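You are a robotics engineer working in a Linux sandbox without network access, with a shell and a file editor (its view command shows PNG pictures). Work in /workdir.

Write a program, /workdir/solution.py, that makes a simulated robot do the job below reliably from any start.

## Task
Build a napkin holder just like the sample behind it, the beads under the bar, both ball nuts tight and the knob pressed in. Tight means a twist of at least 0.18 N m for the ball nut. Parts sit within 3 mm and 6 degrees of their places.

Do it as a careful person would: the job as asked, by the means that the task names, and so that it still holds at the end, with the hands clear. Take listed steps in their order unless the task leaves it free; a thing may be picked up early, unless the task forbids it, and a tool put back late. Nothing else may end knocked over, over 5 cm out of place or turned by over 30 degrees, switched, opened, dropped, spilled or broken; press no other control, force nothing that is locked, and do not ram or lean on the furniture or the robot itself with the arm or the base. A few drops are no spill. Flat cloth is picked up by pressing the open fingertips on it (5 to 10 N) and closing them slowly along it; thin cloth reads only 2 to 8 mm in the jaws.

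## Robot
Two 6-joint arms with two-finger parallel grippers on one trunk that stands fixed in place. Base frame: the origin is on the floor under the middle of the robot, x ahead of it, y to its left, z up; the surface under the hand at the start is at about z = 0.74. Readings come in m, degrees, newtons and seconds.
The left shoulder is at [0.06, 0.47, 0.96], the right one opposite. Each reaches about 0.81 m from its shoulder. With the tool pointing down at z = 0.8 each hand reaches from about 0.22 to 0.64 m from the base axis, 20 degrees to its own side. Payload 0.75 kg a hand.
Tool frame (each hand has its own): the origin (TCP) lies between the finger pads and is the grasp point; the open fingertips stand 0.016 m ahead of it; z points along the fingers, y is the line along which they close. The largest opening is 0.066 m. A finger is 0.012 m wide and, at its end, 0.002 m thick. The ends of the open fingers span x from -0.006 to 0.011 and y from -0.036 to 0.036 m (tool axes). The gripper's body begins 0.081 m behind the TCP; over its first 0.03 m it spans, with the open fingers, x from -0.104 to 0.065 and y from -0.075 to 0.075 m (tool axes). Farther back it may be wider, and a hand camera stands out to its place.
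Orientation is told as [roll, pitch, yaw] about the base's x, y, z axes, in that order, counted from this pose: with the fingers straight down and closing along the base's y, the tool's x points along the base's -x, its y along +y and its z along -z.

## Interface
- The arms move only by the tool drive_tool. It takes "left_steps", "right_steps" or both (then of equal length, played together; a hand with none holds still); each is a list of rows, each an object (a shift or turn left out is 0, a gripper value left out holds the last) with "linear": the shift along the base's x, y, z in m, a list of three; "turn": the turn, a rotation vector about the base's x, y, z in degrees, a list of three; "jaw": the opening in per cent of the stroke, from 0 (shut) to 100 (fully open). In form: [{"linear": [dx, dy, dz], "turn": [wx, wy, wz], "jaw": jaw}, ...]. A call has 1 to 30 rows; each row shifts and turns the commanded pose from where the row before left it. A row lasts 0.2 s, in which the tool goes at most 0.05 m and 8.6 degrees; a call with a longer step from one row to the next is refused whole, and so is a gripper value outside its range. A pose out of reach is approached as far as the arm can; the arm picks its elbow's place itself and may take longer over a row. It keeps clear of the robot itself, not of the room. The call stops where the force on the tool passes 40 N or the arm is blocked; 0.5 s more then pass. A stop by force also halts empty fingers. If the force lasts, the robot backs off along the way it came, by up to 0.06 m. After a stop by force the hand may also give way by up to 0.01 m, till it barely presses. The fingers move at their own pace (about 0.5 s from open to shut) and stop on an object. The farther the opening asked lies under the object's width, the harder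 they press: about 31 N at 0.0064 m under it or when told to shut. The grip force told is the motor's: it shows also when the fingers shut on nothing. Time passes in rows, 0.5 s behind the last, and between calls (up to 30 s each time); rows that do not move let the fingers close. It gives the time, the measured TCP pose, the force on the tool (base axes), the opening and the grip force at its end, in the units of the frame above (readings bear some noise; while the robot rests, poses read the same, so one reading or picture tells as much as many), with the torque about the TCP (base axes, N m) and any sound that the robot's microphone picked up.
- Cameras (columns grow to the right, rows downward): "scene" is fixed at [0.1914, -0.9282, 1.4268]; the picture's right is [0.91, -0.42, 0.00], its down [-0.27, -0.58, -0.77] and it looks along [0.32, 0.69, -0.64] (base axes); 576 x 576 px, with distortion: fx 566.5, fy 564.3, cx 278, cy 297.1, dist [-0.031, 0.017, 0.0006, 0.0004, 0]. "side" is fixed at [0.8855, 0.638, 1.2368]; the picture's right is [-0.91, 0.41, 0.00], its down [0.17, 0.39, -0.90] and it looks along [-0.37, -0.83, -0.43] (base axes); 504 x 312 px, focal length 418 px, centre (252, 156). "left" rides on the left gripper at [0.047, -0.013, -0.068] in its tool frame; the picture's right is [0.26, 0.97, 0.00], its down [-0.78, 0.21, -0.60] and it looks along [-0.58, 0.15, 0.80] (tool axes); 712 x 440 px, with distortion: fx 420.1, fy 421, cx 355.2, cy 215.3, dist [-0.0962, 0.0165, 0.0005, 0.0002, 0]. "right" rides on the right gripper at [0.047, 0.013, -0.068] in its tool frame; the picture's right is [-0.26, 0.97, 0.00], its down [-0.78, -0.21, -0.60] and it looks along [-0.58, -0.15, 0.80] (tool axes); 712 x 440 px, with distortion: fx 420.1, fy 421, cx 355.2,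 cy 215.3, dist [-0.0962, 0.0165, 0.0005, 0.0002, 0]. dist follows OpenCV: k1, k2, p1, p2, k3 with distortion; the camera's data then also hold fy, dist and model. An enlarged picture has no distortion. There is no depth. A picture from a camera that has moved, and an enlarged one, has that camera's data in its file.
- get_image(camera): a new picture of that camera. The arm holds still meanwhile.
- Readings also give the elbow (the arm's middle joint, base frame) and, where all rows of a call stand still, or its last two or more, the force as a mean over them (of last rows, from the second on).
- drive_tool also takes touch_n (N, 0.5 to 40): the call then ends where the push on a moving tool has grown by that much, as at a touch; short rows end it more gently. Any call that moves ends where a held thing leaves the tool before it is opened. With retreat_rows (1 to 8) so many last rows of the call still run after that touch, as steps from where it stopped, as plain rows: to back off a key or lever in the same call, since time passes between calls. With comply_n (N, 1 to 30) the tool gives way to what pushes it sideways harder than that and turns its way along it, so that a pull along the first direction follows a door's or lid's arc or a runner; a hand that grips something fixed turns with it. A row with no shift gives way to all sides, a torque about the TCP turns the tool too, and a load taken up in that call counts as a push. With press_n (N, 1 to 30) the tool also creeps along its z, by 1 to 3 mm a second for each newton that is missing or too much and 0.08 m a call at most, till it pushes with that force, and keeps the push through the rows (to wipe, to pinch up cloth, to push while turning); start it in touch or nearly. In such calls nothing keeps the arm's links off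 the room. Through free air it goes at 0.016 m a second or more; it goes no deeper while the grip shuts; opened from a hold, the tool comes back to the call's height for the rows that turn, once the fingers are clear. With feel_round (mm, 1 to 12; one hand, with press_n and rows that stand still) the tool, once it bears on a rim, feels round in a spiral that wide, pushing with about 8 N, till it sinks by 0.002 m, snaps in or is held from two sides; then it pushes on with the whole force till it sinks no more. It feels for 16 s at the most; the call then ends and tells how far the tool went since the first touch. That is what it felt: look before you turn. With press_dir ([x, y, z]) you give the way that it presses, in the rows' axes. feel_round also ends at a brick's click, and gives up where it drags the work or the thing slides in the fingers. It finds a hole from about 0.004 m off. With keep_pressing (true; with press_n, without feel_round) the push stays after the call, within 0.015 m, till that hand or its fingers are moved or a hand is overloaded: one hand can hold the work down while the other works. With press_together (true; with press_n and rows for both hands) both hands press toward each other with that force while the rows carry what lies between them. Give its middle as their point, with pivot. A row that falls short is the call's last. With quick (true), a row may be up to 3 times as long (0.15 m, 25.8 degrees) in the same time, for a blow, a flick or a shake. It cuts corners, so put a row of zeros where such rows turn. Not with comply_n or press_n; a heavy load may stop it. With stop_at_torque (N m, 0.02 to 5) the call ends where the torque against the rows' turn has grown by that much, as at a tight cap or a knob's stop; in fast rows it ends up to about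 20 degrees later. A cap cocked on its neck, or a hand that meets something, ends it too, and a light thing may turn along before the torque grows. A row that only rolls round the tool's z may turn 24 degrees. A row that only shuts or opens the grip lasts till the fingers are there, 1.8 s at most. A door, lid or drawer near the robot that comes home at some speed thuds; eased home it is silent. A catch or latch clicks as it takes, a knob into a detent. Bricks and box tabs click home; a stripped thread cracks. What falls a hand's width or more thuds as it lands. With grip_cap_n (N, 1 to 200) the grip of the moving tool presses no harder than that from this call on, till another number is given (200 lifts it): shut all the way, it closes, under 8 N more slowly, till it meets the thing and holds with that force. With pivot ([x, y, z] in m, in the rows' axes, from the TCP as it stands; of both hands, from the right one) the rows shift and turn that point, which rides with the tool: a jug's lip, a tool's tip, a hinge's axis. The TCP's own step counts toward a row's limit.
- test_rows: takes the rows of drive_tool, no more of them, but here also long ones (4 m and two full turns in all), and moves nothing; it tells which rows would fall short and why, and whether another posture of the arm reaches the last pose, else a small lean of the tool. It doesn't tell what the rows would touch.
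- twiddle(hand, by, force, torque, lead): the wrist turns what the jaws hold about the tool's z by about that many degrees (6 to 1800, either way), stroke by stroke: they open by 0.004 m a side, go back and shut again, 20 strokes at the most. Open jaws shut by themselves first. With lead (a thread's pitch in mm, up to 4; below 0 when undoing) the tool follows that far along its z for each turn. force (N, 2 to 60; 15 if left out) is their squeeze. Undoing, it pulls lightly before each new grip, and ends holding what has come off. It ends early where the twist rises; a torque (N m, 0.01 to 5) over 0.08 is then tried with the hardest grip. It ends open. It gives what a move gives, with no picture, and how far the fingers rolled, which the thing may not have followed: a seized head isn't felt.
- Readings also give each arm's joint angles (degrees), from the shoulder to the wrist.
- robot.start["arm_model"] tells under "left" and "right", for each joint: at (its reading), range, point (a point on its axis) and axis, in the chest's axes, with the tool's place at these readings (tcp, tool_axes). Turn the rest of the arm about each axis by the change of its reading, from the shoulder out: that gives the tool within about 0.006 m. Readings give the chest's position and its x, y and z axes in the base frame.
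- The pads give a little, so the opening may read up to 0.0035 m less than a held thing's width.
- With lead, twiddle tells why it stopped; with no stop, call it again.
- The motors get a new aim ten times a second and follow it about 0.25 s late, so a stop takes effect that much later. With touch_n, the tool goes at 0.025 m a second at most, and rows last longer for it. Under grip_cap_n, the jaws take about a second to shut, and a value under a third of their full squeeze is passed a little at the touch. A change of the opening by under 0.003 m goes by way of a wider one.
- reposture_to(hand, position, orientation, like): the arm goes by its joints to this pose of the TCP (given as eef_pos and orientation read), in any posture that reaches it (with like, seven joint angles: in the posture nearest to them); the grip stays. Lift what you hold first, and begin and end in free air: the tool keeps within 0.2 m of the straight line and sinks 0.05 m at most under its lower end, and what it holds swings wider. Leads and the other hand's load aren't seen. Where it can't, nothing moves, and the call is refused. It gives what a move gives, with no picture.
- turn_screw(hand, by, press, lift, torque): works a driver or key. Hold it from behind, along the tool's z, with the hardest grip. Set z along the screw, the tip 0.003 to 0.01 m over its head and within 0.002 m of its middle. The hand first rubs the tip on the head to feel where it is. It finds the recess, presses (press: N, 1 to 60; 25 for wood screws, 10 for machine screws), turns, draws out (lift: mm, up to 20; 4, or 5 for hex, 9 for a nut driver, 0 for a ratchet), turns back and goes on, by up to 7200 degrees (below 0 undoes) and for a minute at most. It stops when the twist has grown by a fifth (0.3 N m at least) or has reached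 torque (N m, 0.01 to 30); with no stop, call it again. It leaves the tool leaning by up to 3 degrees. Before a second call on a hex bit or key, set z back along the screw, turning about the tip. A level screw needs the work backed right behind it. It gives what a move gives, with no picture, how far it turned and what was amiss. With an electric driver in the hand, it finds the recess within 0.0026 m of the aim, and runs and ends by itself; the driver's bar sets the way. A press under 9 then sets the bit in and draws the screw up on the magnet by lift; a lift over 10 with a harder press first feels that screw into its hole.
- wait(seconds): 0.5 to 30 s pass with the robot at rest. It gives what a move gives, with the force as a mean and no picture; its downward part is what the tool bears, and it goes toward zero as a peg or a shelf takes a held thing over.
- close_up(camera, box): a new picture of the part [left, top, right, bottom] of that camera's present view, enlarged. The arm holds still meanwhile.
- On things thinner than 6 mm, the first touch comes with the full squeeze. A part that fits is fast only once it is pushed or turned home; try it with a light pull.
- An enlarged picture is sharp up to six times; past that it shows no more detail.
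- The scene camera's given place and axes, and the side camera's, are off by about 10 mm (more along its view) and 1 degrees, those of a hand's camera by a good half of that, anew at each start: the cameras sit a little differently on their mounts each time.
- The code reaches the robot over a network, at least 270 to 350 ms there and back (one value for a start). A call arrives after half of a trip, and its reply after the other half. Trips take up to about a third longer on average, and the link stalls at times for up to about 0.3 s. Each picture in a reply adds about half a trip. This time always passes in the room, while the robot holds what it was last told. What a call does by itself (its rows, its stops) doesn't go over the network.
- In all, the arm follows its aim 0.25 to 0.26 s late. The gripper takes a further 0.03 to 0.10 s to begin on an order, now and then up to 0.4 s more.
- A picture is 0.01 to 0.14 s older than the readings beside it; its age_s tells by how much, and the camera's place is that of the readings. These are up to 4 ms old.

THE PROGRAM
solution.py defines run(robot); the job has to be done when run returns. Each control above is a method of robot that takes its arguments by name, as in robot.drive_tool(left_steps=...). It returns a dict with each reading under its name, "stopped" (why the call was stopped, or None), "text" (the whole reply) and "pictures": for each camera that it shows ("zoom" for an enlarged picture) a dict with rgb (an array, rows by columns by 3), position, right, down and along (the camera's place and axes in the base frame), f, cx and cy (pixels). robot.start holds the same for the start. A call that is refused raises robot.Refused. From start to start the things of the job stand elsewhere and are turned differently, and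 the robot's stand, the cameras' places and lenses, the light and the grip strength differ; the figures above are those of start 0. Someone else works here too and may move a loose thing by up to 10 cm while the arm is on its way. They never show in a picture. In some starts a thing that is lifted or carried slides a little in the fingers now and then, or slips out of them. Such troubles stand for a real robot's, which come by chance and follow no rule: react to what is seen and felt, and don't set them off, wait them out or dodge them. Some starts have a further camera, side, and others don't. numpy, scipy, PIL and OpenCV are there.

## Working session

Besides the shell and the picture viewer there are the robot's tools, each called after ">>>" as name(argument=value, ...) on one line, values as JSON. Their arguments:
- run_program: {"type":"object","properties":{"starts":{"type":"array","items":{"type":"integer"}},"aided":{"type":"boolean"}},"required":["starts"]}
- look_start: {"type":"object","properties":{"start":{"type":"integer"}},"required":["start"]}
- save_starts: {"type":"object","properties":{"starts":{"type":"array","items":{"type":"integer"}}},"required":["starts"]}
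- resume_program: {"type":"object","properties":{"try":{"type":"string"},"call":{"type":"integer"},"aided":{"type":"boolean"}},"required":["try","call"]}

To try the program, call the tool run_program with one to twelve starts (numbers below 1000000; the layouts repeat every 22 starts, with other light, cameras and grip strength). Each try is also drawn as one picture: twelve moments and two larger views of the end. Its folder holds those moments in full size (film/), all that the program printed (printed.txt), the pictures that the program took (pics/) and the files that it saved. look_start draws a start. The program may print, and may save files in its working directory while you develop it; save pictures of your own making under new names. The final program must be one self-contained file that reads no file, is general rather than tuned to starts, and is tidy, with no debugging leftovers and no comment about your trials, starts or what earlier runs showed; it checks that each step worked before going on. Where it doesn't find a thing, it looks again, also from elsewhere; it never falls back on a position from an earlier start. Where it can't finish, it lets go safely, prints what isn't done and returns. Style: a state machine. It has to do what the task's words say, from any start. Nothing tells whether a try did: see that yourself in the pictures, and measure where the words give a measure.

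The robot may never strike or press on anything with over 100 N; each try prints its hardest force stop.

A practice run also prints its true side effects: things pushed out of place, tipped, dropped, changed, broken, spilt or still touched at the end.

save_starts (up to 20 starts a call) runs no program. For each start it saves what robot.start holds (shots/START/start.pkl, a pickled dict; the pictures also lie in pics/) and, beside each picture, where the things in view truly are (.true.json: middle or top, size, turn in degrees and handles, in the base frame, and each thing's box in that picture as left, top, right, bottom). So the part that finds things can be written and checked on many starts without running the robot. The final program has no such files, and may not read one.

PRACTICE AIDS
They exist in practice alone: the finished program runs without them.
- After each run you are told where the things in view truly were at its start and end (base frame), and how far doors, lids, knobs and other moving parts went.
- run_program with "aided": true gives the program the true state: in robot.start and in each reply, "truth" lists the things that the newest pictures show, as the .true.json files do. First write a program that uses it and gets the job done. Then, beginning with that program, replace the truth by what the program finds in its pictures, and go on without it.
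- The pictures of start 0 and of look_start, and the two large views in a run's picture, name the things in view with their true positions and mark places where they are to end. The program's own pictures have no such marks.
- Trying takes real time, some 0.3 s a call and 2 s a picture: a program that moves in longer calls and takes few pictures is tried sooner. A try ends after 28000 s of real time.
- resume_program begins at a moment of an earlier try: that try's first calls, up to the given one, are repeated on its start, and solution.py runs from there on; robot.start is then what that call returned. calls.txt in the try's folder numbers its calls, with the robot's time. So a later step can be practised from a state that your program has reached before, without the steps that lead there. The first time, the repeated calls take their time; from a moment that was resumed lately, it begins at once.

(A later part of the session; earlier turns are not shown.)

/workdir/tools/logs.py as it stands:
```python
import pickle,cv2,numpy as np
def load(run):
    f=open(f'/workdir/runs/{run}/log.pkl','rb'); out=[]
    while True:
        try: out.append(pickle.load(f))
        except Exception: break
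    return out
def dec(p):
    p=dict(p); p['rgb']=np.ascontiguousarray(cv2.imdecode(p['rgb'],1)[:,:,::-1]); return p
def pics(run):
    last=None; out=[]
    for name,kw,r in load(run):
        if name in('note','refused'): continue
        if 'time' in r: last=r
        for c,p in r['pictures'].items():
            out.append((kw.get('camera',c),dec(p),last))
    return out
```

```bash
cd /workdir; cat src/h_finding.py src/i_eyes.py src/dev_log.py
```

```text
# ---------------------------------------------------------------- finding things in pictures

JITTER = [mm(0, 0, 0), mm(4, 0, 0), mm(-4, 0, 0), mm(0, 4, 0), mm(0, -4, 0)]


def around(point, distance):
    """The corners of the square of table that reaches that far from the point."""
    return vec(point[0] - distance, point[1] - distance, TABLE_Z), vec(point[0] + distance, point[1] + distance, TRAY_Z)


def tiles(view, pixels):
    """Boxes, each a third of the view across, that between them cover these pixels."""
    size = vec(view.width, view.height) // 3
    last = vec(view.width, view.height) - size
    pixels = pixels[view.shows(pixels)]
    corners = np.array(list(itertools.product(*(np.linspace(0, end, 33).round() for end in last))))
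    low, high = corners + 10 * (corners > 0), corners + size - 10 * (corners < last)
    inside = ((pixels > low[:, None]) & (pixels < high[:, None])).all(2)
    left, weight, boxes = inside.any(0), 1 / inside.sum(0).clip(1) ** 2, []
    while left.any():
        best = (inside[:, left] @ weight[left]).argmax()
        left &= ~inside[best]
        boxes.append([int(edge) for edge in (*corners[best], *(corners[best] + size))])
    return boxes


def share(view, tint, size):
    """For each pixel, how much of the square of that many pixels around it has the tint."""
    return cv2.blur(view.tinted(tint).astype(np.float32), (size, size))


def within(view, pixels):
    """What the view shows inside the outline of these pixels."""
    mask = np.zeros(view.blind.shape, np.uint8)
    if len(pixels) > 2:
        cv2.fillConvexPoly(mask, cv2.convexHull(np.round(pixels).astype(np.int32)), 1)
    return cv2.erode(mask, np.ones((3, 3), np.uint8)) > view.blind


def spot_fixture(views, fixture, members, corners, taken):
    """The best fit of a fixture between two corners that lies on none of the fixtures taken, or None."""
    coarse = overhead(views, corners[0] - mm(150, 150, 0), corners[1] + mm(150, 150, 0), 0.003)
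    if fixture.tint is TEAL:
        gate = share(coarse, TEAL, 25) > 0.02
    else:
        gate = share(coarse, fixture.tint, 35) > 0.35
    for other in taken:
        gate &= ~coarse.covered(other.members[0][0].solids, other.T)
    poses = [pose((0, 0, fixture.level), R) for R in turns(4, 180)]
    fits = []
    for _, pixel, index in sweep(coarse, members, poses, gate, 5):
        T = pose(coarse.on_level(pixel, fixture.level)[0], poses[index][:3, :3])
        if all(norm((T - fit.T)[:2, 3]) > 0.02 for fit in fits):
            fine = overhead(views, *around(T[:3, 3], 0.23), 0.0015)
            both = [locate(fine, members, T @ pose(R=R), spread((0.005, 0.005, 0.004), (0.7, 0.7, 2))) for R in HALF_TURNS[:2]]
            fits.append(max(both, key=lambda fit: fit.merit))
            if fits[-1].support > 0.8:
                break
    return max((fit for fit in fits if fit.support > 0.6 and fit.count > 100), key=lambda fit: fit.merit, default=None)


def match_part(view, world, part, T, doubt, wide=True):
    """Fit a part near T; the fit's worth joins how well its edges and its colour agree."""
    fit = locate(view, part.members, T, doubt, world.screens(view, T, part.kind.length / 2 + 0.01, part), wide)
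    inside = within(view, fit.pixels)
    colour = view.tinted(part.kind.tint)[inside].sum() / (inside.sum() + 1)
    fit.worth = fit.support * min(1.0, 0.4 + colour) * min(1.0, 0.5 + fit.count / 50) - 0.008 * fit.cost
    return fit


def identify(view, world, relief, part, pixel, turned):
    """The best fit of a loose part whose middle is seen near the pixel, turned about as the pose turned tells."""
    kind, guesses, fits = part.kind, [], []
    for level, shift in itertools.product((TABLE_Z, TRAY_Z), JITTER):
        T = relief.lay(kind, pose(view.on_level(pixel, level + turned[2, 3])[0] + shift, turned[:3, :3]))
        T = pose(view.on_level(pixel, T[2, 3])[0], T[:3, :3])
        if all(abs(T[2, 3] - other[2, 3]) > 0.003 or norm(difference(T, other)[3:]) > 5 * DEG for other in guesses):
            guesses.append(T)
    for T in guesses:
        tilt = 0.3 if np.abs(T[2, :3]).max() > 0.9999 else 4
        fit = match_part(view, world, part, T, spread((0.003, 0.003, 0.001), (tilt, tilt, 2 if kind.length > 0.05 else 8)),
                         kind.length > 0.1)
        rest = min((abs(relief.lay(kind, shifted(fit.T, shift / 2))[2, 3] - fit.T[2, 3]) for shift in JITTER))
        fit.worth -= min(0.3, 20 * max(rest - 0.003, 0))
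        fits.append(fit)
    return max(fits, key=lambda fit: fit.worth)


def spot_part(view, world, part, rests, most, zone):
    """The fits of a loose part in an overhead view, the best first: away from all known parts, and where zone is true."""
    kind = part.kind
    solids = [(thing, apply(thing.T @ M, corners)) for thing in world.things(part) for shape, M in thing.members
              for corners in shape.solids]
    known = view.covered([c for thing, c in solids if isinstance(thing, Part) or c[:, 2].max() > TABLE_Z + 0.035], SAME)
    free = view.tinted(kind.tint) & (cv2.dilate(known.astype(np.uint8), np.ones((5, 5), np.uint8)) == 0)
    gate = cv2.dilate((cv2.blur(free.astype(np.float32), (5, 5)) > 0.6).astype(np.uint8), np.ones((11, 11), np.uint8)) > known
    v, u = np.mgrid[4:view.height:8, 4:view.width:8]
    gate &= np.kron(zone(view.on_level(np.c_[u.ravel(), v.ravel()], TABLE_Z + 0.01)).reshape(u.shape), np.ones((8, 8), bool))
    poses = kind.resting(rests)
    places = sweep(view, part.members, [shifted(T, UP * (TABLE_Z + 0.008)) for T in poses], gate, most)
    relief = Relief(world.things(part)) if places else None
    fits = [identify(view, world, relief, part, pixel, poses[index]) for _, pixel, index in places]
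    for fit in fits:
        inside = within(view, fit.pixels)
        fit.worth -= known[inside].sum() / (inside.sum() + 1) / 2
    return sorted(fits, key=lambda fit: -fit.worth)


# ---------------------------------------------------------------- looking

WORK = vec(0.17, -0.78, TABLE_Z), vec(0.85, 0.5, TRAY_Z)     # where the arms can get at things
SURE, LIKELY = 0.8, 0.5                                      # the worth of a fit beyond doubt, and of one worth a closer look


class Trouble(Exception):
    """Something is not as it should be; the job has to get its bearings again."""


class Eyes:
    """Takes the pictures and keeps the belief and the world in step with them."""

    def __init__(self, robot, belief, world):
        self.robot, self.belief, self.world = robot, belief, world
        self.told_scene = camera_pose(robot.start["pictures"]["scene"])
        belief.reset("scene", np.zeros(6), np.r_[0.01, 0.01, 0.015, vec(1, 1, 1) * DEG])
        self.refuted = []

    def scene_camera(self, error):
        return nudged(self.told_scene, error)

    def scene_views(self, corners=None):
        """The scene camera's picture, followed by enlargements that cover the table between two corners."""
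        views = [View(self.robot.get_image(camera="scene")["pictures"]["scene"])]
        whole = views[0]
        whole.T = self.scene_camera(self.belief["scene"])
        if corners is not None:
            x, y = np.meshgrid(*(np.arange(corners[0][i], corners[1][i], 0.02) for i in (0, 1)))
            for box in tiles(whole, whole.project(np.c_[x.ravel(), y.ravel(), np.full(x.size, TRAY_Z)])):
                views.append(View(self.robot.close_up(camera="scene", box=box)["pictures"]["zoom"]))
                views[-1].T = whole.T @ inv(self.told_scene) @ views[-1].T
        return views

    def sighting(self, fixture, assumed, camera, names):
        """The pose at which the fixture appears to a camera that is assumed to stand at a given pose."""
        return (lambda *values: assumed @ inv(camera(*values[:-1])) @ level_pose(values[-1], fixture.level)), names + [fixture.name]

    def place_anew(self, fixture, fit, assumed, camera, names):
        self.belief.reset(fixture.name, vec(*fit.T[:2, 3], yaw_of(fit.T)), vec(0.05, 0.05, 0.2))
        seen, noise = fit.measurement()
        self.belief.update(*self.sighting(fixture, assumed, camera, names), seen, noise + spread(0.0005, 0.1))

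    def find_fixture(self, fixture, views, camera, names, corners=WORK):
        """Search the views for a fixture, whatever was known of its place; tells whether it was found."""
        world = self.world
        seats = world.stores if fixture is world.rack else [seat for seat in world.seats if seat.fixture is fixture and seat.done]
        taken = [other for other in world.fixtures if other is not fixture and other.name in self.belief.slots]
        fit = spot_fixture(views, fixture, fixture.members + [(seat.kind.shape, seat.local) for seat in seats], corners, taken)
        if fit:
            self.place_anew(fixture, fit, views[0].T, camera, names)
        return fit is not None

    def hand_view(self, arm, picture=None):
        picture = picture or self.robot.get_image(camera=arm.hand)["pictures"][arm.hand]
        arm.q = arm.agreed(arm.q, camera_pose(picture) @ inv(arm.told_mount), 0.5)
        view = View(picture)
        view.T = arm.mount
        view.blind = cv2.dilate(view.covered(finger_solids(arm.width), SAME).astype(np.uint8), np.ones((7, 7), np.uint8)) > 0
        view.T = arm.T @ arm.mount
        return view

    def learn_mount(self, arm, picture=None):
        """Tell from the outline of the fingers how the camera sits on the hand; tells whether they were made out."""
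        view = View(picture or self.robot.get_image(camera=arm.hand)["pictures"][arm.hand])
        assumed = view.T = arm.mount
        fit = locate(view, [(finger_edges(arm.width), SAME)], SAME, spread(0.007, 0.6, assumed[:3, 3], SAME))
        log("mount", arm.hand, fit.support, fit.count)  #dbg
        if fit.support > 0.5:
            seen, noise = fit.measurement()
            self.belief.update(lambda error: assumed @ inv(nudged(arm.told_mount, error)), arm.names[2:], seen,
                               noise + spread(0.0004, 0.25))
        return fit.support > 0.5

    def look(self, arm):
        """Take a picture with the hand's camera and learn from the fixtures in it; view.marks lists those made out."""
        view = self.hand_view(arm)
        camera, view.marks = arm.camera_function(arm.q), []
        report = []  #dbg
        for fixture in self.world.fixtures[:3]:
            self.belief.loosen(fixture.name, fixture.loose)
            function, names = self.sighting(fixture, view.T, camera, arm.names)
            T, doubt = self.belief.predict(function, names)
            screens = self.world.screens(view, T, 0.2, fixture)
            if len(contour(view, fixture.members, T, screens)[0]) < 70:
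                continue
            floor = spread(0.0002, 0.04, view.T[:3, 3], T)
            doubt = doubt * 2 + floor * 4
            fit = locate(view, fixture.members, T, doubt, screens, np.trace(doubt[:3, :3]) > 0.003 ** 2)
            if fit.support < 0.7:
                shifted_fit = locate(view, fixture.members, T, doubt + spread((0.012, 0.012, 1e-4), (0.01, 0.01, 5)), screens)
                if shifted_fit.support > max(fit.support + 0.12, 0.65) and shifted_fit.count > 100:
                    fit = shifted_fit
                    self.belief.loosen(fixture.name, vec(0.02, 0.02, 0.15))
                    report.append("shifted")  #dbg
            seen, noise = fit.measurement()
            surprise = -1  #dbg
            if fit.support > 0.55:
                surprise = self.belief.update(function, names, seen, noise + floor, 30)
                if surprise > 30 and fit.support > 0.7:
                    self.belief.loosen(fixture.name, vec(0.005, 0.005, 0.05))
                    surprise = self.belief.update(function, names, seen, noise + floor, 60)
                    report.append("loosened")  #dbg
                if surprise < 60:
                    view.marks.append(fixture)
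                view.T = arm.T @ arm.mount
            report.append("%s %.2f/%d/%.0f" % (fixture.name, fit.support, fit.count, surprise))  #dbg
        log("look", arm.hand, *report)  #dbg
        note_view(self, arm, view)  #dbg
        return view

    def check_hold(self, view, arm):
        """Measure how the held part sits in the fingers; tells whether it could be made out."""
        part = arm.held
        pad = apply(arm.T, TIP - mm(0, 0, 3))
        fits = []
        for shift, turn in ((0.001, 2.0), (0.004, 9.0)):
            axes = np.kron(np.eye(2), arm.T[:3, :3])
            doubt = carried(axes @ spread((shift, 0.0004, shift), (0.7, turn, 0.7)) @ axes.T, pad, part.T[:3, 3])
            fits.append(locate(view, part.members, part.T, doubt, (), shift > 0.002))
            if fits[0].support > 0.8:
                break
        fit = fits[-1] if fits[-1].support > fits[0].support + 0.08 else fits[0]
        log("hold", part.kind.name, [(round(f.support, 2), f.count) for f in fits], difference(inv(arm.T) @ fit.T, part.local) * U6)  #dbg
        if fit.support > 0.5:
            part.move(fit.T, arm=arm)
        note_part(part)  #dbg
        return fit.support > 0.5

    def search(self, view, part, zone):
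        """The best fit of a loose part in an overhead view, among all the ways in which it can lie."""
        kind, best = part.kind, None
        for rests in (kind.rests[:1], kind.rests[1:]) if kind.length > 0.05 else (kind.rests,):
            if rests and (best is None or best.worth < SURE):
                best = max(spot_part(view, self.world, part, rests, 4, zone) + [best] * bool(best), key=lambda fit: fit.worth, default=None)
        return best

    def refind(self, view, part, reach):
        """Find a part in a hand's picture, within reach of where it was thought to be; tells whether it is there."""
        T, world = part.T, self.world
        fit = match_part(view, world, part, T, spread((0.002, 0.002, 0.0015 if part.seat else 0.0006), (1.5, 1.5, 2)))
        log("refind", part.kind.name, "%.2f %.2f/%d" % (fit.worth, fit.support, fit.count), difference(fit.T, T) * U6)  #dbg
        seated = part.seat is not None and fit.worth > LIKELY
        if not seated and (fit.worth < SURE or part.kind.length > 0.1):
            flat = overhead([view], *around(T[:3, 3], reach + part.kind.length / 2 + 0.01), 0.001)
            rough = self.search(flat, part, lambda points: np.linalg.norm((points - T[:3, 3])[:, :2], axis=1) < reach)
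            if rough:
                turned = pose(UP * nearest_rest(part.kind, rough.T)[0][2, 3], rough.T[:3, :3])
                other = identify(view, world, Relief(world.things(part)), part, view.project(rough.T[:3, 3]), turned)
                log("  other", "%.2f %.2f %.2f/%d" % (rough.worth, other.worth, other.support, other.count), difference(other.T, T) * U6)  #dbg
                fit = other if other.worth > fit.worth + 0.02 else fit
        if fit.worth > LIKELY:
            part.move(fit.T, part.seat if seated else None)
        note_part(part)  #dbg
        return fit.worth > LIKELY

    def find_parts(self, views, parts, margin, corners=WORK):
        """Look for these parts in the rack, and loose up to margin outside the fixtures' outline."""
        world = self.world
        flat = overhead(views, *corners, 0.001)
        self.find_stored(flat, parts)
        for part in sorted(parts, key=lambda part: -part.kind.length):
            def zone(points):
                allowed = world.beyond(points) < margin
                for kind, place in self.refuted:
                    allowed &= kind is not part.kind or np.linalg.norm((points - place)[:, :2], axis=1) > 0.015
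                return allowed
            if part.local is None:
                fit = self.search(flat, part, zone)
                log("search", part.kind.name, fit and (round(fit.worth, 2), fit.T[:3, 3] * 1e3, fit.T[2, :3]))  #dbg
                if fit and fit.worth > (0.72 if part.kind.tint in (PALE, DARK) else LIKELY):
                    part.move(fit.T)

    def find_stored(self, view, parts):
        for seat in self.world.stores:
            kinds = SPINDLES if seat.kind in SPINDLES else [seat.kind]
            missing = [part for part in parts if part.local is None and part.kind in kinds]
            if missing and not seat.part:
                fits = {part.kind: match_part(view, self.world, part, seat.T, spread(0.001, 0.5), False) for part in missing}
                fit = next(iter(fits.values()))
                if fit.support > 0.62 and fit.count > 20:
                    light, _, yellow = np.median(view.hues()[within(view, fit.pixels)], 0)
                    wood = np.median(view.hues()[::5, ::5, 2][~view.blind[::5, ::5]])
                    kind = seat.kind if len(kinds) == 1 else SPINDLES[int(light + 3 * (yellow - wood) > -0.45)]
                    log("stored", kind.name, "%.2f %.2f" % (fit.support, light + 3 * (yellow - wood)))  #dbg
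                    for part in [part for part in missing if part.kind is kind][:1]:
                        part.move(seat.T, seat)


# ---------------------------------------------------------------- development recorder
import pickle as _pickle, time as _time, traceback as _traceback, os as _os


class Recorder:
    def __init__(self, robot):
        self._robot = robot
        self._file = open("log.pkl", "wb")
        self.Refused = robot.Refused
        self.start = robot.start
        self.count = 0
        self._dump("start", {}, robot.start)

    def _dump(self, name, kw, reply):
        r = dict(reply)
        r["pictures"] = {c: {**p, "rgb": cv2.imencode(".png", p["rgb"][:, :, ::-1], [cv2.IMWRITE_PNG_COMPRESSION, 1])[1]}
                         for c, p in reply.get("pictures", {}).items()}
        _pickle.dump((name, kw, r), self._file)
        self._file.flush()

    def note(self, tag, data):
        _pickle.dump(("note", tag, data), self._file)

    def __getattr__(self, name):
        def call(**kw):
            try:
                reply = getattr(self._robot, name)(**kw)
            except self.Refused as e:
                _pickle.dump(("refused", (name, kw), str(e)), self._file)
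                raise
            self.count += 1
            self._dump(name, kw, reply)
            return reply
        return call


U6 = np.array([1e3, 1e3, 1e3, 1 / DEG, 1 / DEG, 1 / DEG])
np.set_printoptions(linewidth=200, suppress=True, precision=2)
_LOG = {"file": None, "robot": None}


def log(*a):
    r = _LOG["robot"]
    a = [round(x, 3) if isinstance(x, (float, np.floating)) else x for x in a]
    print("[%d]" % (r.count if r else 0), *a, file=_LOG["file"], flush=True)


def note_view(eyes, arm, view):
    if _LOG["robot"]:
        _LOG["robot"].note("view", (arm.hand, view.T, arm.T, arm.width, [(f.name, f.T) for f in eyes.world.fixtures],
                                    [(p.kind.name, p.T) for p in eyes.world.parts if p.local is not None]))


def note_part(part):
    if _LOG["robot"] and part.local is not None:
        _LOG["robot"].note("part", (part.kind.name, part.T))


def record(robot):
    _LOG["file"] = open("out.txt", "w")
    _LOG["robot"] = Recorder(robot)
    return _LOG["robot"]
```

```bash
cd /workdir; cat exp/common.py exp/s1.py tools/t_replay.py tools/lib.py
```

```text
U6=np.array([1e3,1e3,1e3,1/DEG,1/DEG,1/DEG])
np.set_printoptions(linewidth=170,suppress=True,precision=2)
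SH=dict(base=base_shape(),tray=tray_shape(),spindle=spindle_shape(),bead=bead_shape(),collar=collar_shape(),rail=rail_shape(),bar=bar_shape(),plate=plate_shape(),nut=nut_shape(),knob=knob_shape())
I4=np.eye(4)
class X:
    def __init__(s,robot):
        s.robot=robot; s.B=Belief(); s.L=Arm(robot,s.B,'left'); s.R=Arm(robot,s.B,'right'); s.arms=(s.L,s.R)
        s.z={'base':BASE_Z,'rack':TRAY_Z}; s.mem={'base':[(SH['base'],I4)],'rack':[(SH['tray'],I4)]+[(SH['spindle'],pose((x,y,.030))) for x,y in RACK]}
        s.n=0; s.log=open('out.txt','w')
    def p(s,*a): print(*a,file=s.log); s.log.flush()
    def init(s):
        tr=s.robot.start['truth']; s.truth=tr
        b=[t for t in tr if t['name']=='holder base'][0]
        s.B.reset('base',vec(*b['centre'][:2],b['yaw']*DEG),vec(.0005,.0005,.4*DEG))
        T=[t for t in tr if 'spindle' in t['name']]
        c=np.mean([t['centre'] for t in T],0); P=np.array([t['centre'] for t in T])[:,:2]-c[:2]
        u=np.linalg.svd(P)[2][1]; u=u*np.sign(u[0])
        s.B.reset('rack',vec(c[0]-u[0]*.005,c[1]-u[1]*.005,math.atan2(u[1],u[0])),vec(.001,.001,.5*DEG))
        for a in s.arms:
            v=View(s.robot.start['pictures'][a.hand]); v.T=a.mount
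            f=locate(v,[(finger_edges(a.width),I4)],I4,spread(.007,.6,v.T[:3,3],I4)); M,R=f.measurement()
            s.B.update(lambda m:v.T@inv(nudged(a.told_mount,m)),a.names[2:],M,R+spread(.0004,.25))
    def place(s,n): return level_pose(s.B[n],s.z[n])
    def blind(s,v,a,held=True):
        m=np.zeros(v.blind.shape,np.uint8)
        for k in(-1,1):
            P=finger_solid(a.width,k); P=np.array([p+(q-p)*t for p in P for q in P for t in(0,.4,.6,.75)])
            Lc=apply(inv(a.mount),P); Lc=Lc[Lc[:,2]>.012]
            cv2.fillConvexPoly(m,cv2.convexHull(np.clip(v.pixels(Lc),-3000,3000).astype(np.int32)),1)
        v.blind=cv2.dilate(m,np.ones((7,7),np.uint8))>0
    def look(s,a,marks=('base','rack'),tag=''):
        p=s.robot.get_image(camera=a.hand)['pictures'][a.hand]
        a.q=a.agreed(a.q,camera_pose(p)@inv(a.told_mount),.5)
        v=View(p); s.blind(v,a); cam=a.camera_function(a.q); out=[]
        for n in marks:
            v.T=cam(*[s.B[k] for k in a.names])
            fn=lambda j,st,m,L,V=v.T:V@inv(cam(j,st,m))@level_pose(L,s.z[n])
            T,C=s.B.predict(fn,a.names+[n]); floor=spread(.0002,.04,v.T[:3,3],T)
            others=[(sh,s.place(o)@M,.002) for o in s.mem if o!=n for sh,M in s.mem[o]]+([(a.held[0],a.T@a.held[1],.003)] if a.held else [])
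            if len(contour(v,s.mem[n],T,others)[0])<60: continue
            f=locate(v,s.mem[n],T,C*2+floor*4,others,wide=np.trace(C[:3,:3])>.002**2); M,R=f.measurement()
            if f.support>.5: out.append((n,round(f.support,2),f.count,round(s.B.update(fn,a.names+[n],M,R+floor,60))))
            else: out.append((n,round(f.support,2),f.count,'rej'))
        v.T=cam(*[s.B[k] for k in a.names]); s.n+=1
        s.p('look',s.robot.count,tag,out); s.robot.note('view',(a.hand,v.T,a.T,a.width,tag,s.place('base'),s.place('rack')))
        return v
    def travel(s,a,T,jaw=None,z=.95,ready=False):
        q=a.joints_for(T,4*DEG); assert q is not None,('unreachable',T[:3,3])
        path=[]; S=a.T; q0=a.q
        def raised(T):
            for zz in (z,z-.02,z-.04,z-.06):
                H=shifted(T,UP*max(0,zz-T[2,3]))
                if a.joints_for(H,4*DEG) is not None: return H
            return T
        if S[2,3]<z-.005: path+=a.straight(S,raised(S),.035); q0=path[-1]
        H=raised(T); path+=a.swing(q0,a.joints_for(H,4*DEG))
        if H[2,3]>T[2,3]+1e-4: path+=a.straight(H,T,.03)
        r=a.drive(path,jaw,rest=1,run_up=a.sides(q,-UP) if ready else None)
        s.p('travel',(difference(a.T,T)*U6),r['stopped'] or '','t=%.0f'%r['time']); return r
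    def line(s,a,T,step=.02,jaw=None,rest=1,tag='line',**kw):
        r=a.drive(a.straight(a.tool_at(a.planned),T,step),jaw,rest,**kw)
        s.p(tag,(difference(a.T,T)*U6),'F',a.force,'w %.1f'%(a.width*1e3),r['stopped'] or '',s.sound(r)); return r
    def sound(s,r): return {k:v for k,v in r.items() if k not in ('text','pictures','truth','stopped','time') and not k.startswith(('left','right','chest'))} or ''
    def settle(s,a,T,point=(0,0,0),within=.0006):
        n=s.robot.count; e=a.settle(point,apply(T,point),-UP,within); s.p('settle',s.robot.count-n,'calls',(difference(a.T@pose(point),T@pose(point))*U6))
    def view(s,a,target,yaw,tilt,lean,dist):
        Rc=tool_axes(yaw,tilt,lean)@a.mount[:3,:3]
        return pose(target-Rc@unit(vec(0,-0.15,1))*dist,Rc)@inv(a.mount)
    def hd(s,a,p): return math.atan2(p[1]-a.shoulder[1],p[0]-a.shoulder[0])
    def survey(s,a,targets):
        for tg,views in targets:
            for dy,tilt,lean in views:
                for extra in (0,10,20):
                    T=s.view(a,tg,s.hd(a,tg)+dy*DEG,(tilt+extra)*DEG,lean*DEG,.29)
                    if a.joints_for(T) is not None and T[2,3]>.9: s.travel(a,T,z=.9); s.look(a); break
    def park(s,a):
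        k=np.sign(a.shoulder[1]); s.travel(a,pose((.33,k*.40,1.03),tool_axes(0)))
    def zoom(s,cam,p,half):
        v=View(s.robot.start['pictures'][cam]); u=v.project(p)[0]; h=half*v.f[0]/norm(p-v.T[:3,3]); w=h*v.width/v.height
        box=[max(0,u[0]-w),max(0,u[1]-h),min(v.width,u[0]+w),min(v.height,u[1]+h)]
        try: s.robot.close_up(camera=cam,box=[int(b) for b in box])
        except s.robot.Refused as e: s.p(e)
    def grip(s,a,jaw=0,**kw):
        r=a.drive([],jaw,rest=2,**kw); s.p('grip w %.1f f %.1f'%(a.width*1e3,a.squeeze),'F',a.force,r['stopped'] or '',s.sound(r)); return r
    def inhand(s,a,v,sig=(.002,.0006,.003),turn=(1,3,1)):
        sh,M=a.held; W=v.T; v.T=a.mount
        f=locate(v,[(sh,I4)],M,spread(sig,turn),wide=False); v.T=W
        s.p('inhand',round(f.support,2),f.count,difference(f.T,M)*U6); a.held=(sh,f.T); s.robot.note('held',(a.hand,f.T)); return f
    def find(s,a,v,kind,T,sig=.002,turn=(.3,.3,3),wide=True):
        f=locate(v,[(SH[kind],I4)],T,spread((sig,sig,.0007),turn),wide=wide); s.p('find',kind,round(f.support,2),f.count,difference(f.T,T)*U6); s.robot.note('found',(kind,f.T)); return f.T
    def tr(s,name,near):
        t=min([t for t in s.truth if t['name']==name],key=lambda t:norm(vec(*t['centre'][:2])-near)); return pose(t['centre'],rot_z(t['yaw']*DEG))
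    def down(s,a,d,step=.004,**kw):
        n=math.ceil(abs(d)/step); return a.slide([-UP*d/n]*n,**kw)
    def pick(s,a,kind,P,dz,yaw,tilt,jaw,depth=.012,sig=.002,zoom=False,turn=(.3,.3,3),follow=False):
        def grasp(P): return pose(P[:3,3]+UP*dz,tool_axes(yaw+(wrap(yaw_of(P)-y0) if follow else 0),tilt))@pose((-getattr(s,'gx',.0025),0,-depth))
        y0=yaw_of(P)
        s.travel(a,shifted(grasp(P),UP*.035),jaw=jaw); v=s.look(a,tag='prepick'); P=s.find(a,v,kind,P,sig,turn)
        if zoom: s.hzoom(a,v,P[:3,3])
        G=grasp(P); H=shifted(G,UP*.02); a.drive([a.joints_for(H)],rest=1,run_up=a.sides(a.q,-UP)); s.settle(a,H,within=.001)
        s.down(a,a.T[2,3]-G[2,3],.005); s.p('at',difference(a.T,G)*U6)
        s.grip(a); s.G=a.T; a.held=(SH[kind],inv(a.T)@P); s.look(a,marks=(),tag='gripped')
        s.line(a,shifted(a.T,UP*.015),.005,rest=0); s.line(a,shifted(a.T,UP*.05))
        v=s.look(a,tag='lifted'); s.inhand(a,v)
        if zoom:
            s.hzoom(a,v,(a.T@a.held[1])[:3,3])
            for cam in ('side','scene'): s.zoom(cam,(a.T@a.held[1])[:3,3],.04)
    def hzoom(s,a,v,p,k=3):
        u=v.project(p)[0]; w,h=v.width/k/2,v.height/k/2; u=np.clip(u,(w,h),(v.width-w,v.height-h))
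        s.robot.close_up(camera=a.hand,box=[int(b) for b in (u[0]-w,u[1]-h,u[0]+w,u[1]+h)])
    def inhand(s,a,v,sig=(.001,.0005,.001),turn=(1,3,1)):
        sh,M=a.held; W=v.T; v.T=a.mount
        f=locate(v,[(sh,I4)],M,spread(sig,turn,vec(.0025,0,.014),M),wide=False); v.T=W
        s.p('inhand',round(f.support,2),f.count,difference(f.T,M)*U6); a.held=(sh,f.T); s.robot.note('held',(a.hand,f.T)); return f
    def hover(s,a,local,tipz,mouth,yaw=None,tilt=0,gap=.005):
        """local: seated pose in the base's frame; tipz: lowest point of the part; mouth: height over the seat of first touch"""
        def goal(dz):
            P=shifted(s.place('base')@local,UP*dz); M=a.held[1]
            if yaw is None: return P@inv(M)
            Rt=tool_axes(yaw,tilt); Rt=turn_between(Rt@M[:3,2],UP)@Rt
            return pose(P[:3,3]-Rt@M[:3,3],Rt)
        s.travel(a,goal(mouth+gap+.008),z=.97); v=s.look(a,tag='preplace'); s.inhand(a,v)
        H=goal(mouth+gap); a.drive([a.joints_for(H,4*DEG)],rest=1,run_up=a.sides(a.q,-UP)); tip=apply(a.held[1],(0,0,tipz)); s.settle(a,H,tip); s.look(a,tag='above')
        seat=apply(goal(0),tip)
        def rep(tag,r): s.p(tag,(apply(a.T,tip)-seat)*1e3,'F',a.force,'w %.1f'%(a.width*1e3),r['stopped'] or '',[l for l in r['text'].split('\n') if not l.startswith(('left_','right_','chest','time','left joints','right joints'))],s.sound(r))
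        return rep,lambda:(apply(a.T,tip)-seat)[2]
    def release(s,a,jaw,up=.06):
        s.grip(a,jaw); a.held=None; a.lose_aim(); s.line(a,shifted(a.T,UP*up)); s.look(a,tag='after')
    def press(s,a,top,yaw,tilt,forces):
        T=pose(top+UP*.008,tool_axes(yaw,tilt))@pose((-.0025,0,-.018)); s.travel(a,T,jaw=0,ready=True,z=.9); s.settle(a,T,within=.001); s.look(a,tag='prepress')
        for f in forces:
            r=a.slide([],rest=5,press_n=f,press_dir=[0,0,-1]); s.p('press',f,(apply(a.T,(.0025,0,.018))-top)*1e3,a.force,r['stopped'] or '',[l for l in r['text'].split('\n') if not l.startswith(('left_','right_','chest','time','left joints','right joints'))],'t',r['time'])
        s.line(a,shifted(a.T,UP*.05)); s.look(a,tag='after')
def viewpoint(arm, target, distance, turn, slope):
    radial = math.atan2(*(target - arm.shoulder)[1::-1])
    options = [(dy, sl) for dy in np.arange(-150, 151, 15) for sl in (0, 10, 20, 30, 40, 50)]
    ray = arm.mount[:3, :3] @ unit(vec(0, -0.2, 1))
    poses = []
    for dy, sl in options:
        R = tool_axes(radial + dy * DEG, (sl - 24) * DEG)
        poses.append(pose(target - R @ (ray * distance + arm.mount[:3, 3]), R))
    poses = np.array(poses)
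    cost = arm.strain(poses) + [((dy - turn) / 40) ** 2 + ((sl - slope) / 15) ** 2 for dy, sl in options] + np.where(poses[:, 2, 3] < 0.93, np.inf, 0)
    return poses[cost.argmin()], options[cost.argmin()], cost.min()
VIEWS=[((.46,.05),.38,0,25),((.46,.05),.32,70,20),((.46,.05),.32,-60,30),((.33,.30),.33,90,10),((.60,.30),.35,30,30),((.58,.56),.35,-45,25),((.36,.56),.33,-90,15)]
def tiles(view):
    P=np.array([(x,y,.75) for x in np.arange(.23,.75,.02) for y in np.arange(-.70,.43,.02)]); U=view.project(P); U=U[view.shows(U)]
    boxes=[]; size=192; 
    C=np.array([(u,v) for u in range(0,view.width-size+1,8) for v in range(0,view.height-size+1,8)])
    inside=((U[None]>C[:,None]+np.where(C>0,12,0)[:,None])&(U[None]<C[:,None]+size-np.where(C<view.width-size,12,0)[:,None])).all(2)
    left=np.ones(len(U),bool); weight=1/inside.sum(0).clip(1)**2
    while left.any():
        best=(inside[:,left]@weight[left]).argmax(); left&=~inside[best]; boxes.append([*C[best].tolist(),*(C[best]+size).tolist()])
    return boxes
def run(robot):
    robot=Recorder(robot); B=Belief(); L=Arm(robot,B,'left'); R=Arm(robot,B,'right'); out=open('out.txt','w')
    def go(a,T,jaw=None): 
        r=a.drive(a.swing(a.planned,a.joints_for(T,4*DEG)),jaw,rest=1); print(a.hand,r['stopped'],r['time'],difference(a.T,T).round(3),file=out)
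    def park(a):
        k=np.sign(a.shoulder[1]); go(a,pose((.26,k*.57,1.05),tool_axes(k*1.6)))
    park(L); park(R)
    v=View(robot.get_image(camera='scene')['pictures']['scene'])
    for b in tiles(v): robot.close_up(camera='scene',box=b)
    for a in (R,L):
        k=np.sign(a.shoulder[1])
        for (x,y),d,turn,slope in VIEWS:
            T,o,c=viewpoint(a,vec(x,k*y,.75),d,-k*turn,slope); print(o,c,T[:3,3],file=out)
            go(a,T); robot.get_image(camera=a.hand)
        park(a)
from lib import *
from truth import things
class Replay:
    def __init__(s,run):
        s.L=load(run); s.start=dict(s.L[0][2]); s.start['pictures']={c:dec(p) for c,p in s.start['pictures'].items()}
        s.zooms=[r for n,k,r in s.L if n=='close_up']; s.scene=[r for n,k,r in s.L if n=='get_image' and k['camera']=='scene'][0]; s.next=None
    def get_image(s,camera): r=s.scene if camera=='scene' else s.next; return {'pictures':{camera:dec(r['pictures'][camera])}}
def setup(s,nviews=4):
    rb=Replay(f'014_start{s}'); B=Belief(); arms={h:Arm(rb,B,h) for h in('left','right')}; W=World(B); E=Eyes(rb,B,W)
    W.lay_out([DARK_SPINDLE,PALE_SPINDLE,PALE_SPINDLE,DARK_SPINDLE]*2)
    for a in arms.values(): E.learn_mount(a,rb.start['pictures'][a.hand])
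    views=E.scene_views()
    for fx in (W.sample,W.rack,W.tray,W.base):
        views[0].T=E.scene_camera(B['scene']); assert E.find_fixture(fx,views,E.scene_camera,['scene']),fx.name
    n={'left':0,'right':0}
    for name,kw,r in rb.L:
        if name=='drive_tool': [a.read(r) for a in arms.values()]
        if name=='get_image' and kw['camera']!='scene':
            n[kw['camera']]+=1
            if n[kw['camera']]<=nviews: rb.next=r; E.look(arms[kw['camera']])
    views+=[View(dec(r['pictures']['zoom'])) for r in rb.zooms]
    for v in views: v.T=E.scene_camera(B['scene'])
    E.find_parts(views,W.parts,.07)
    return W,E,arms
if __name__=='__main__':
  for s in map(int,sys.argv[1:]):
    t=time.time(); W,E,arms=setup(s); tr=things(s)
    b=[t for t in tr if t['name']=='holder base'][0]; print(s,'base err',(W.base.T[:2,3]-b['centre'][:2])*1e3,'%.1f'%(wrap(yaw_of(W.base.T)-b['yaw']*DEG)/DEG),'missing',[p.kind.name for p in W.parts if p.local is None],
      'errs',*[int(min(norm(p.T[:3,3]-t['centre']) for p in W.parts if p.local is not None and (p.kind.name in t['name']))*1e3) for t in tr if t is not b],'%.0fs'%(time.time()-t))
import sys,time,os
sys.path.insert(0,'/workdir/tools')
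from logs import *; from mont import mont
for _f in sorted(os.listdir('/workdir/src')):
    if _f[1]=='_' and _f.endswith('.py'): exec(compile(open('/workdir/src/'+_f).read(),_f,'exec'))
exec(open('/workdir/src/dev_log.py').read())
U6=np.array([1e3,1e3,1e3,1/DEG,1/DEG,1/DEG])
def draw(view,members,T,others=(),im=None,col=(0,255,0),sc=2,gamma=0.6):
    if im is None:
        im=cv2.resize(view.rgb[:,:,::-1],None,fx=sc,fy=sc,interpolation=cv2.INTER_CUBIC); im=np.ascontiguousarray((255*(im/255.)**gamma).astype(np.uint8))
    P,N,s,o=contour(view,members,T,others,3.0)
    if len(P):
        for p in view.project(apply(T,P)): cv2.circle(im,tuple(np.round(((p+.5)*sc-.5)*16).astype(int).tolist()),int(10*max(1,sc/2)),col,-1,cv2.LINE_AA,4)
    return im
def reading(r,h): return pose(r[h+'_eef_pos'],Rotation.from_euler('xyz',r[h+'_orientation'],degrees=True).as_matrix()@TOOL_DOWN)
from scipy.spatial import cKDTree
def dense(view,members,T):
    eye=apply(inv(T),view.T[:3,3]); Ps=[];Ns=[]
    for sh,M in members:
        P,N,_=sh.outline(apply(inv(M),eye)); Ps.append(apply(M,P)); Ns.append(N@M[:3,:3].T)
    P=np.vstack(Ps); N=unit(((np.vstack(Ns)@T[:3,:3].T)@view.T[:3,:3])[:,:2])
    return view.project(apply(T,P)),N
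def fit_params(make,G,keys,data,iters=4,reach=3,eps=5e-5,verbose=True):
    """data: list of [view,T,cov,others,extra]; make(G,extra)->members"""
    G=dict(G)
    for it in range(iters):
        A=np.eye(len(keys))/0.003**2; b=np.zeros(len(keys)); sup=[]
        cache={}
        for d in data:
            view,T,cov,others,ex=d
            key=repr(ex)
            if key not in cache: cache[key]=(make(G,ex),[make({**G,k:G[k]+eps},ex) for k in keys])
            mem,alts=cache[key]
            f=refine(view,mem,T,T,cov,others,(reach,3),3.0); d[1]=T=f.T; sup.append(f.support)
            P,N,S,_=contour(view,mem,T,others,3.0)
            if len(P)<6: continue
            px,J=pixel_rates(view,T,P,N); off,bel=edge_candidates(view,px,N,S,reach)
            like=bel*np.exp(-.5*(off/(reach*.5))**2); tot=like.sum(1); w=tot/(tot+.15); r=(like*off).sum(1)/(tot+1e-9)
            Jg=[]
            for m in alts:
                q,n=dense(view,m,T)
                i=cKDTree(np.c_[q,n*6]).query(np.c_[px,N*6])[1]
                dd=((q[i]-px)*n[i]).sum(1); dd[np.abs(dd)>1.5]=0
                Jg.append(dd/eps)
            Jg=np.array(Jg).T
            Hpp=(J*w[:,None]).T@J+np.linalg.inv(cov); Hpg=(J*w[:,None]).T@Jg
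            A+=(Jg*w[:,None]).T@Jg-Hpg.T@np.linalg.solve(Hpp,Hpg)
            b+=Jg.T@(w*r)-Hpg.T@np.linalg.solve(Hpp,J.T@(w*r))
        x=np.linalg.solve(A,b)
        for k,v in zip(keys,x): G[k]+=v
        if verbose and it in(0,iters-1): print('sup %.3f'%np.mean(sup),' '.join('%s=%.2f'%(k,G[k]*1e3) for k in keys))
    return G
def darkmask(v):
    return cv2.dilate((cv2.morphologyEx(((v.smooth.max(2)<45)&(np.ptp(v.smooth,axis=2)<9)).astype(np.uint8),cv2.MORPH_OPEN,np.ones((15,15)))),np.ones((7,7)))>0
def topview(v,z,x0,x1,y0,y1,res):
    xs=np.arange(x1,x0,-res); ys=np.arange(y1,y0,-res)
    X,Y=np.meshgrid(xs,ys,indexing='ij')
    px=v.project(np.c_[X.ravel(),Y.ravel(),np.full(X.size,z)]).reshape(*X.shape,2).astype(np.float32)
    return cv2.remap(v.rgb[:,:,::-1].copy(),px[...,0],px[...,1],cv2.INTER_CUBIC)
def rawview(f):
    import json
    j=json.load(open(f+'.json')); j['rgb']=cv2.imread(f+'.png')[:,:,::-1]; return View(j)
```

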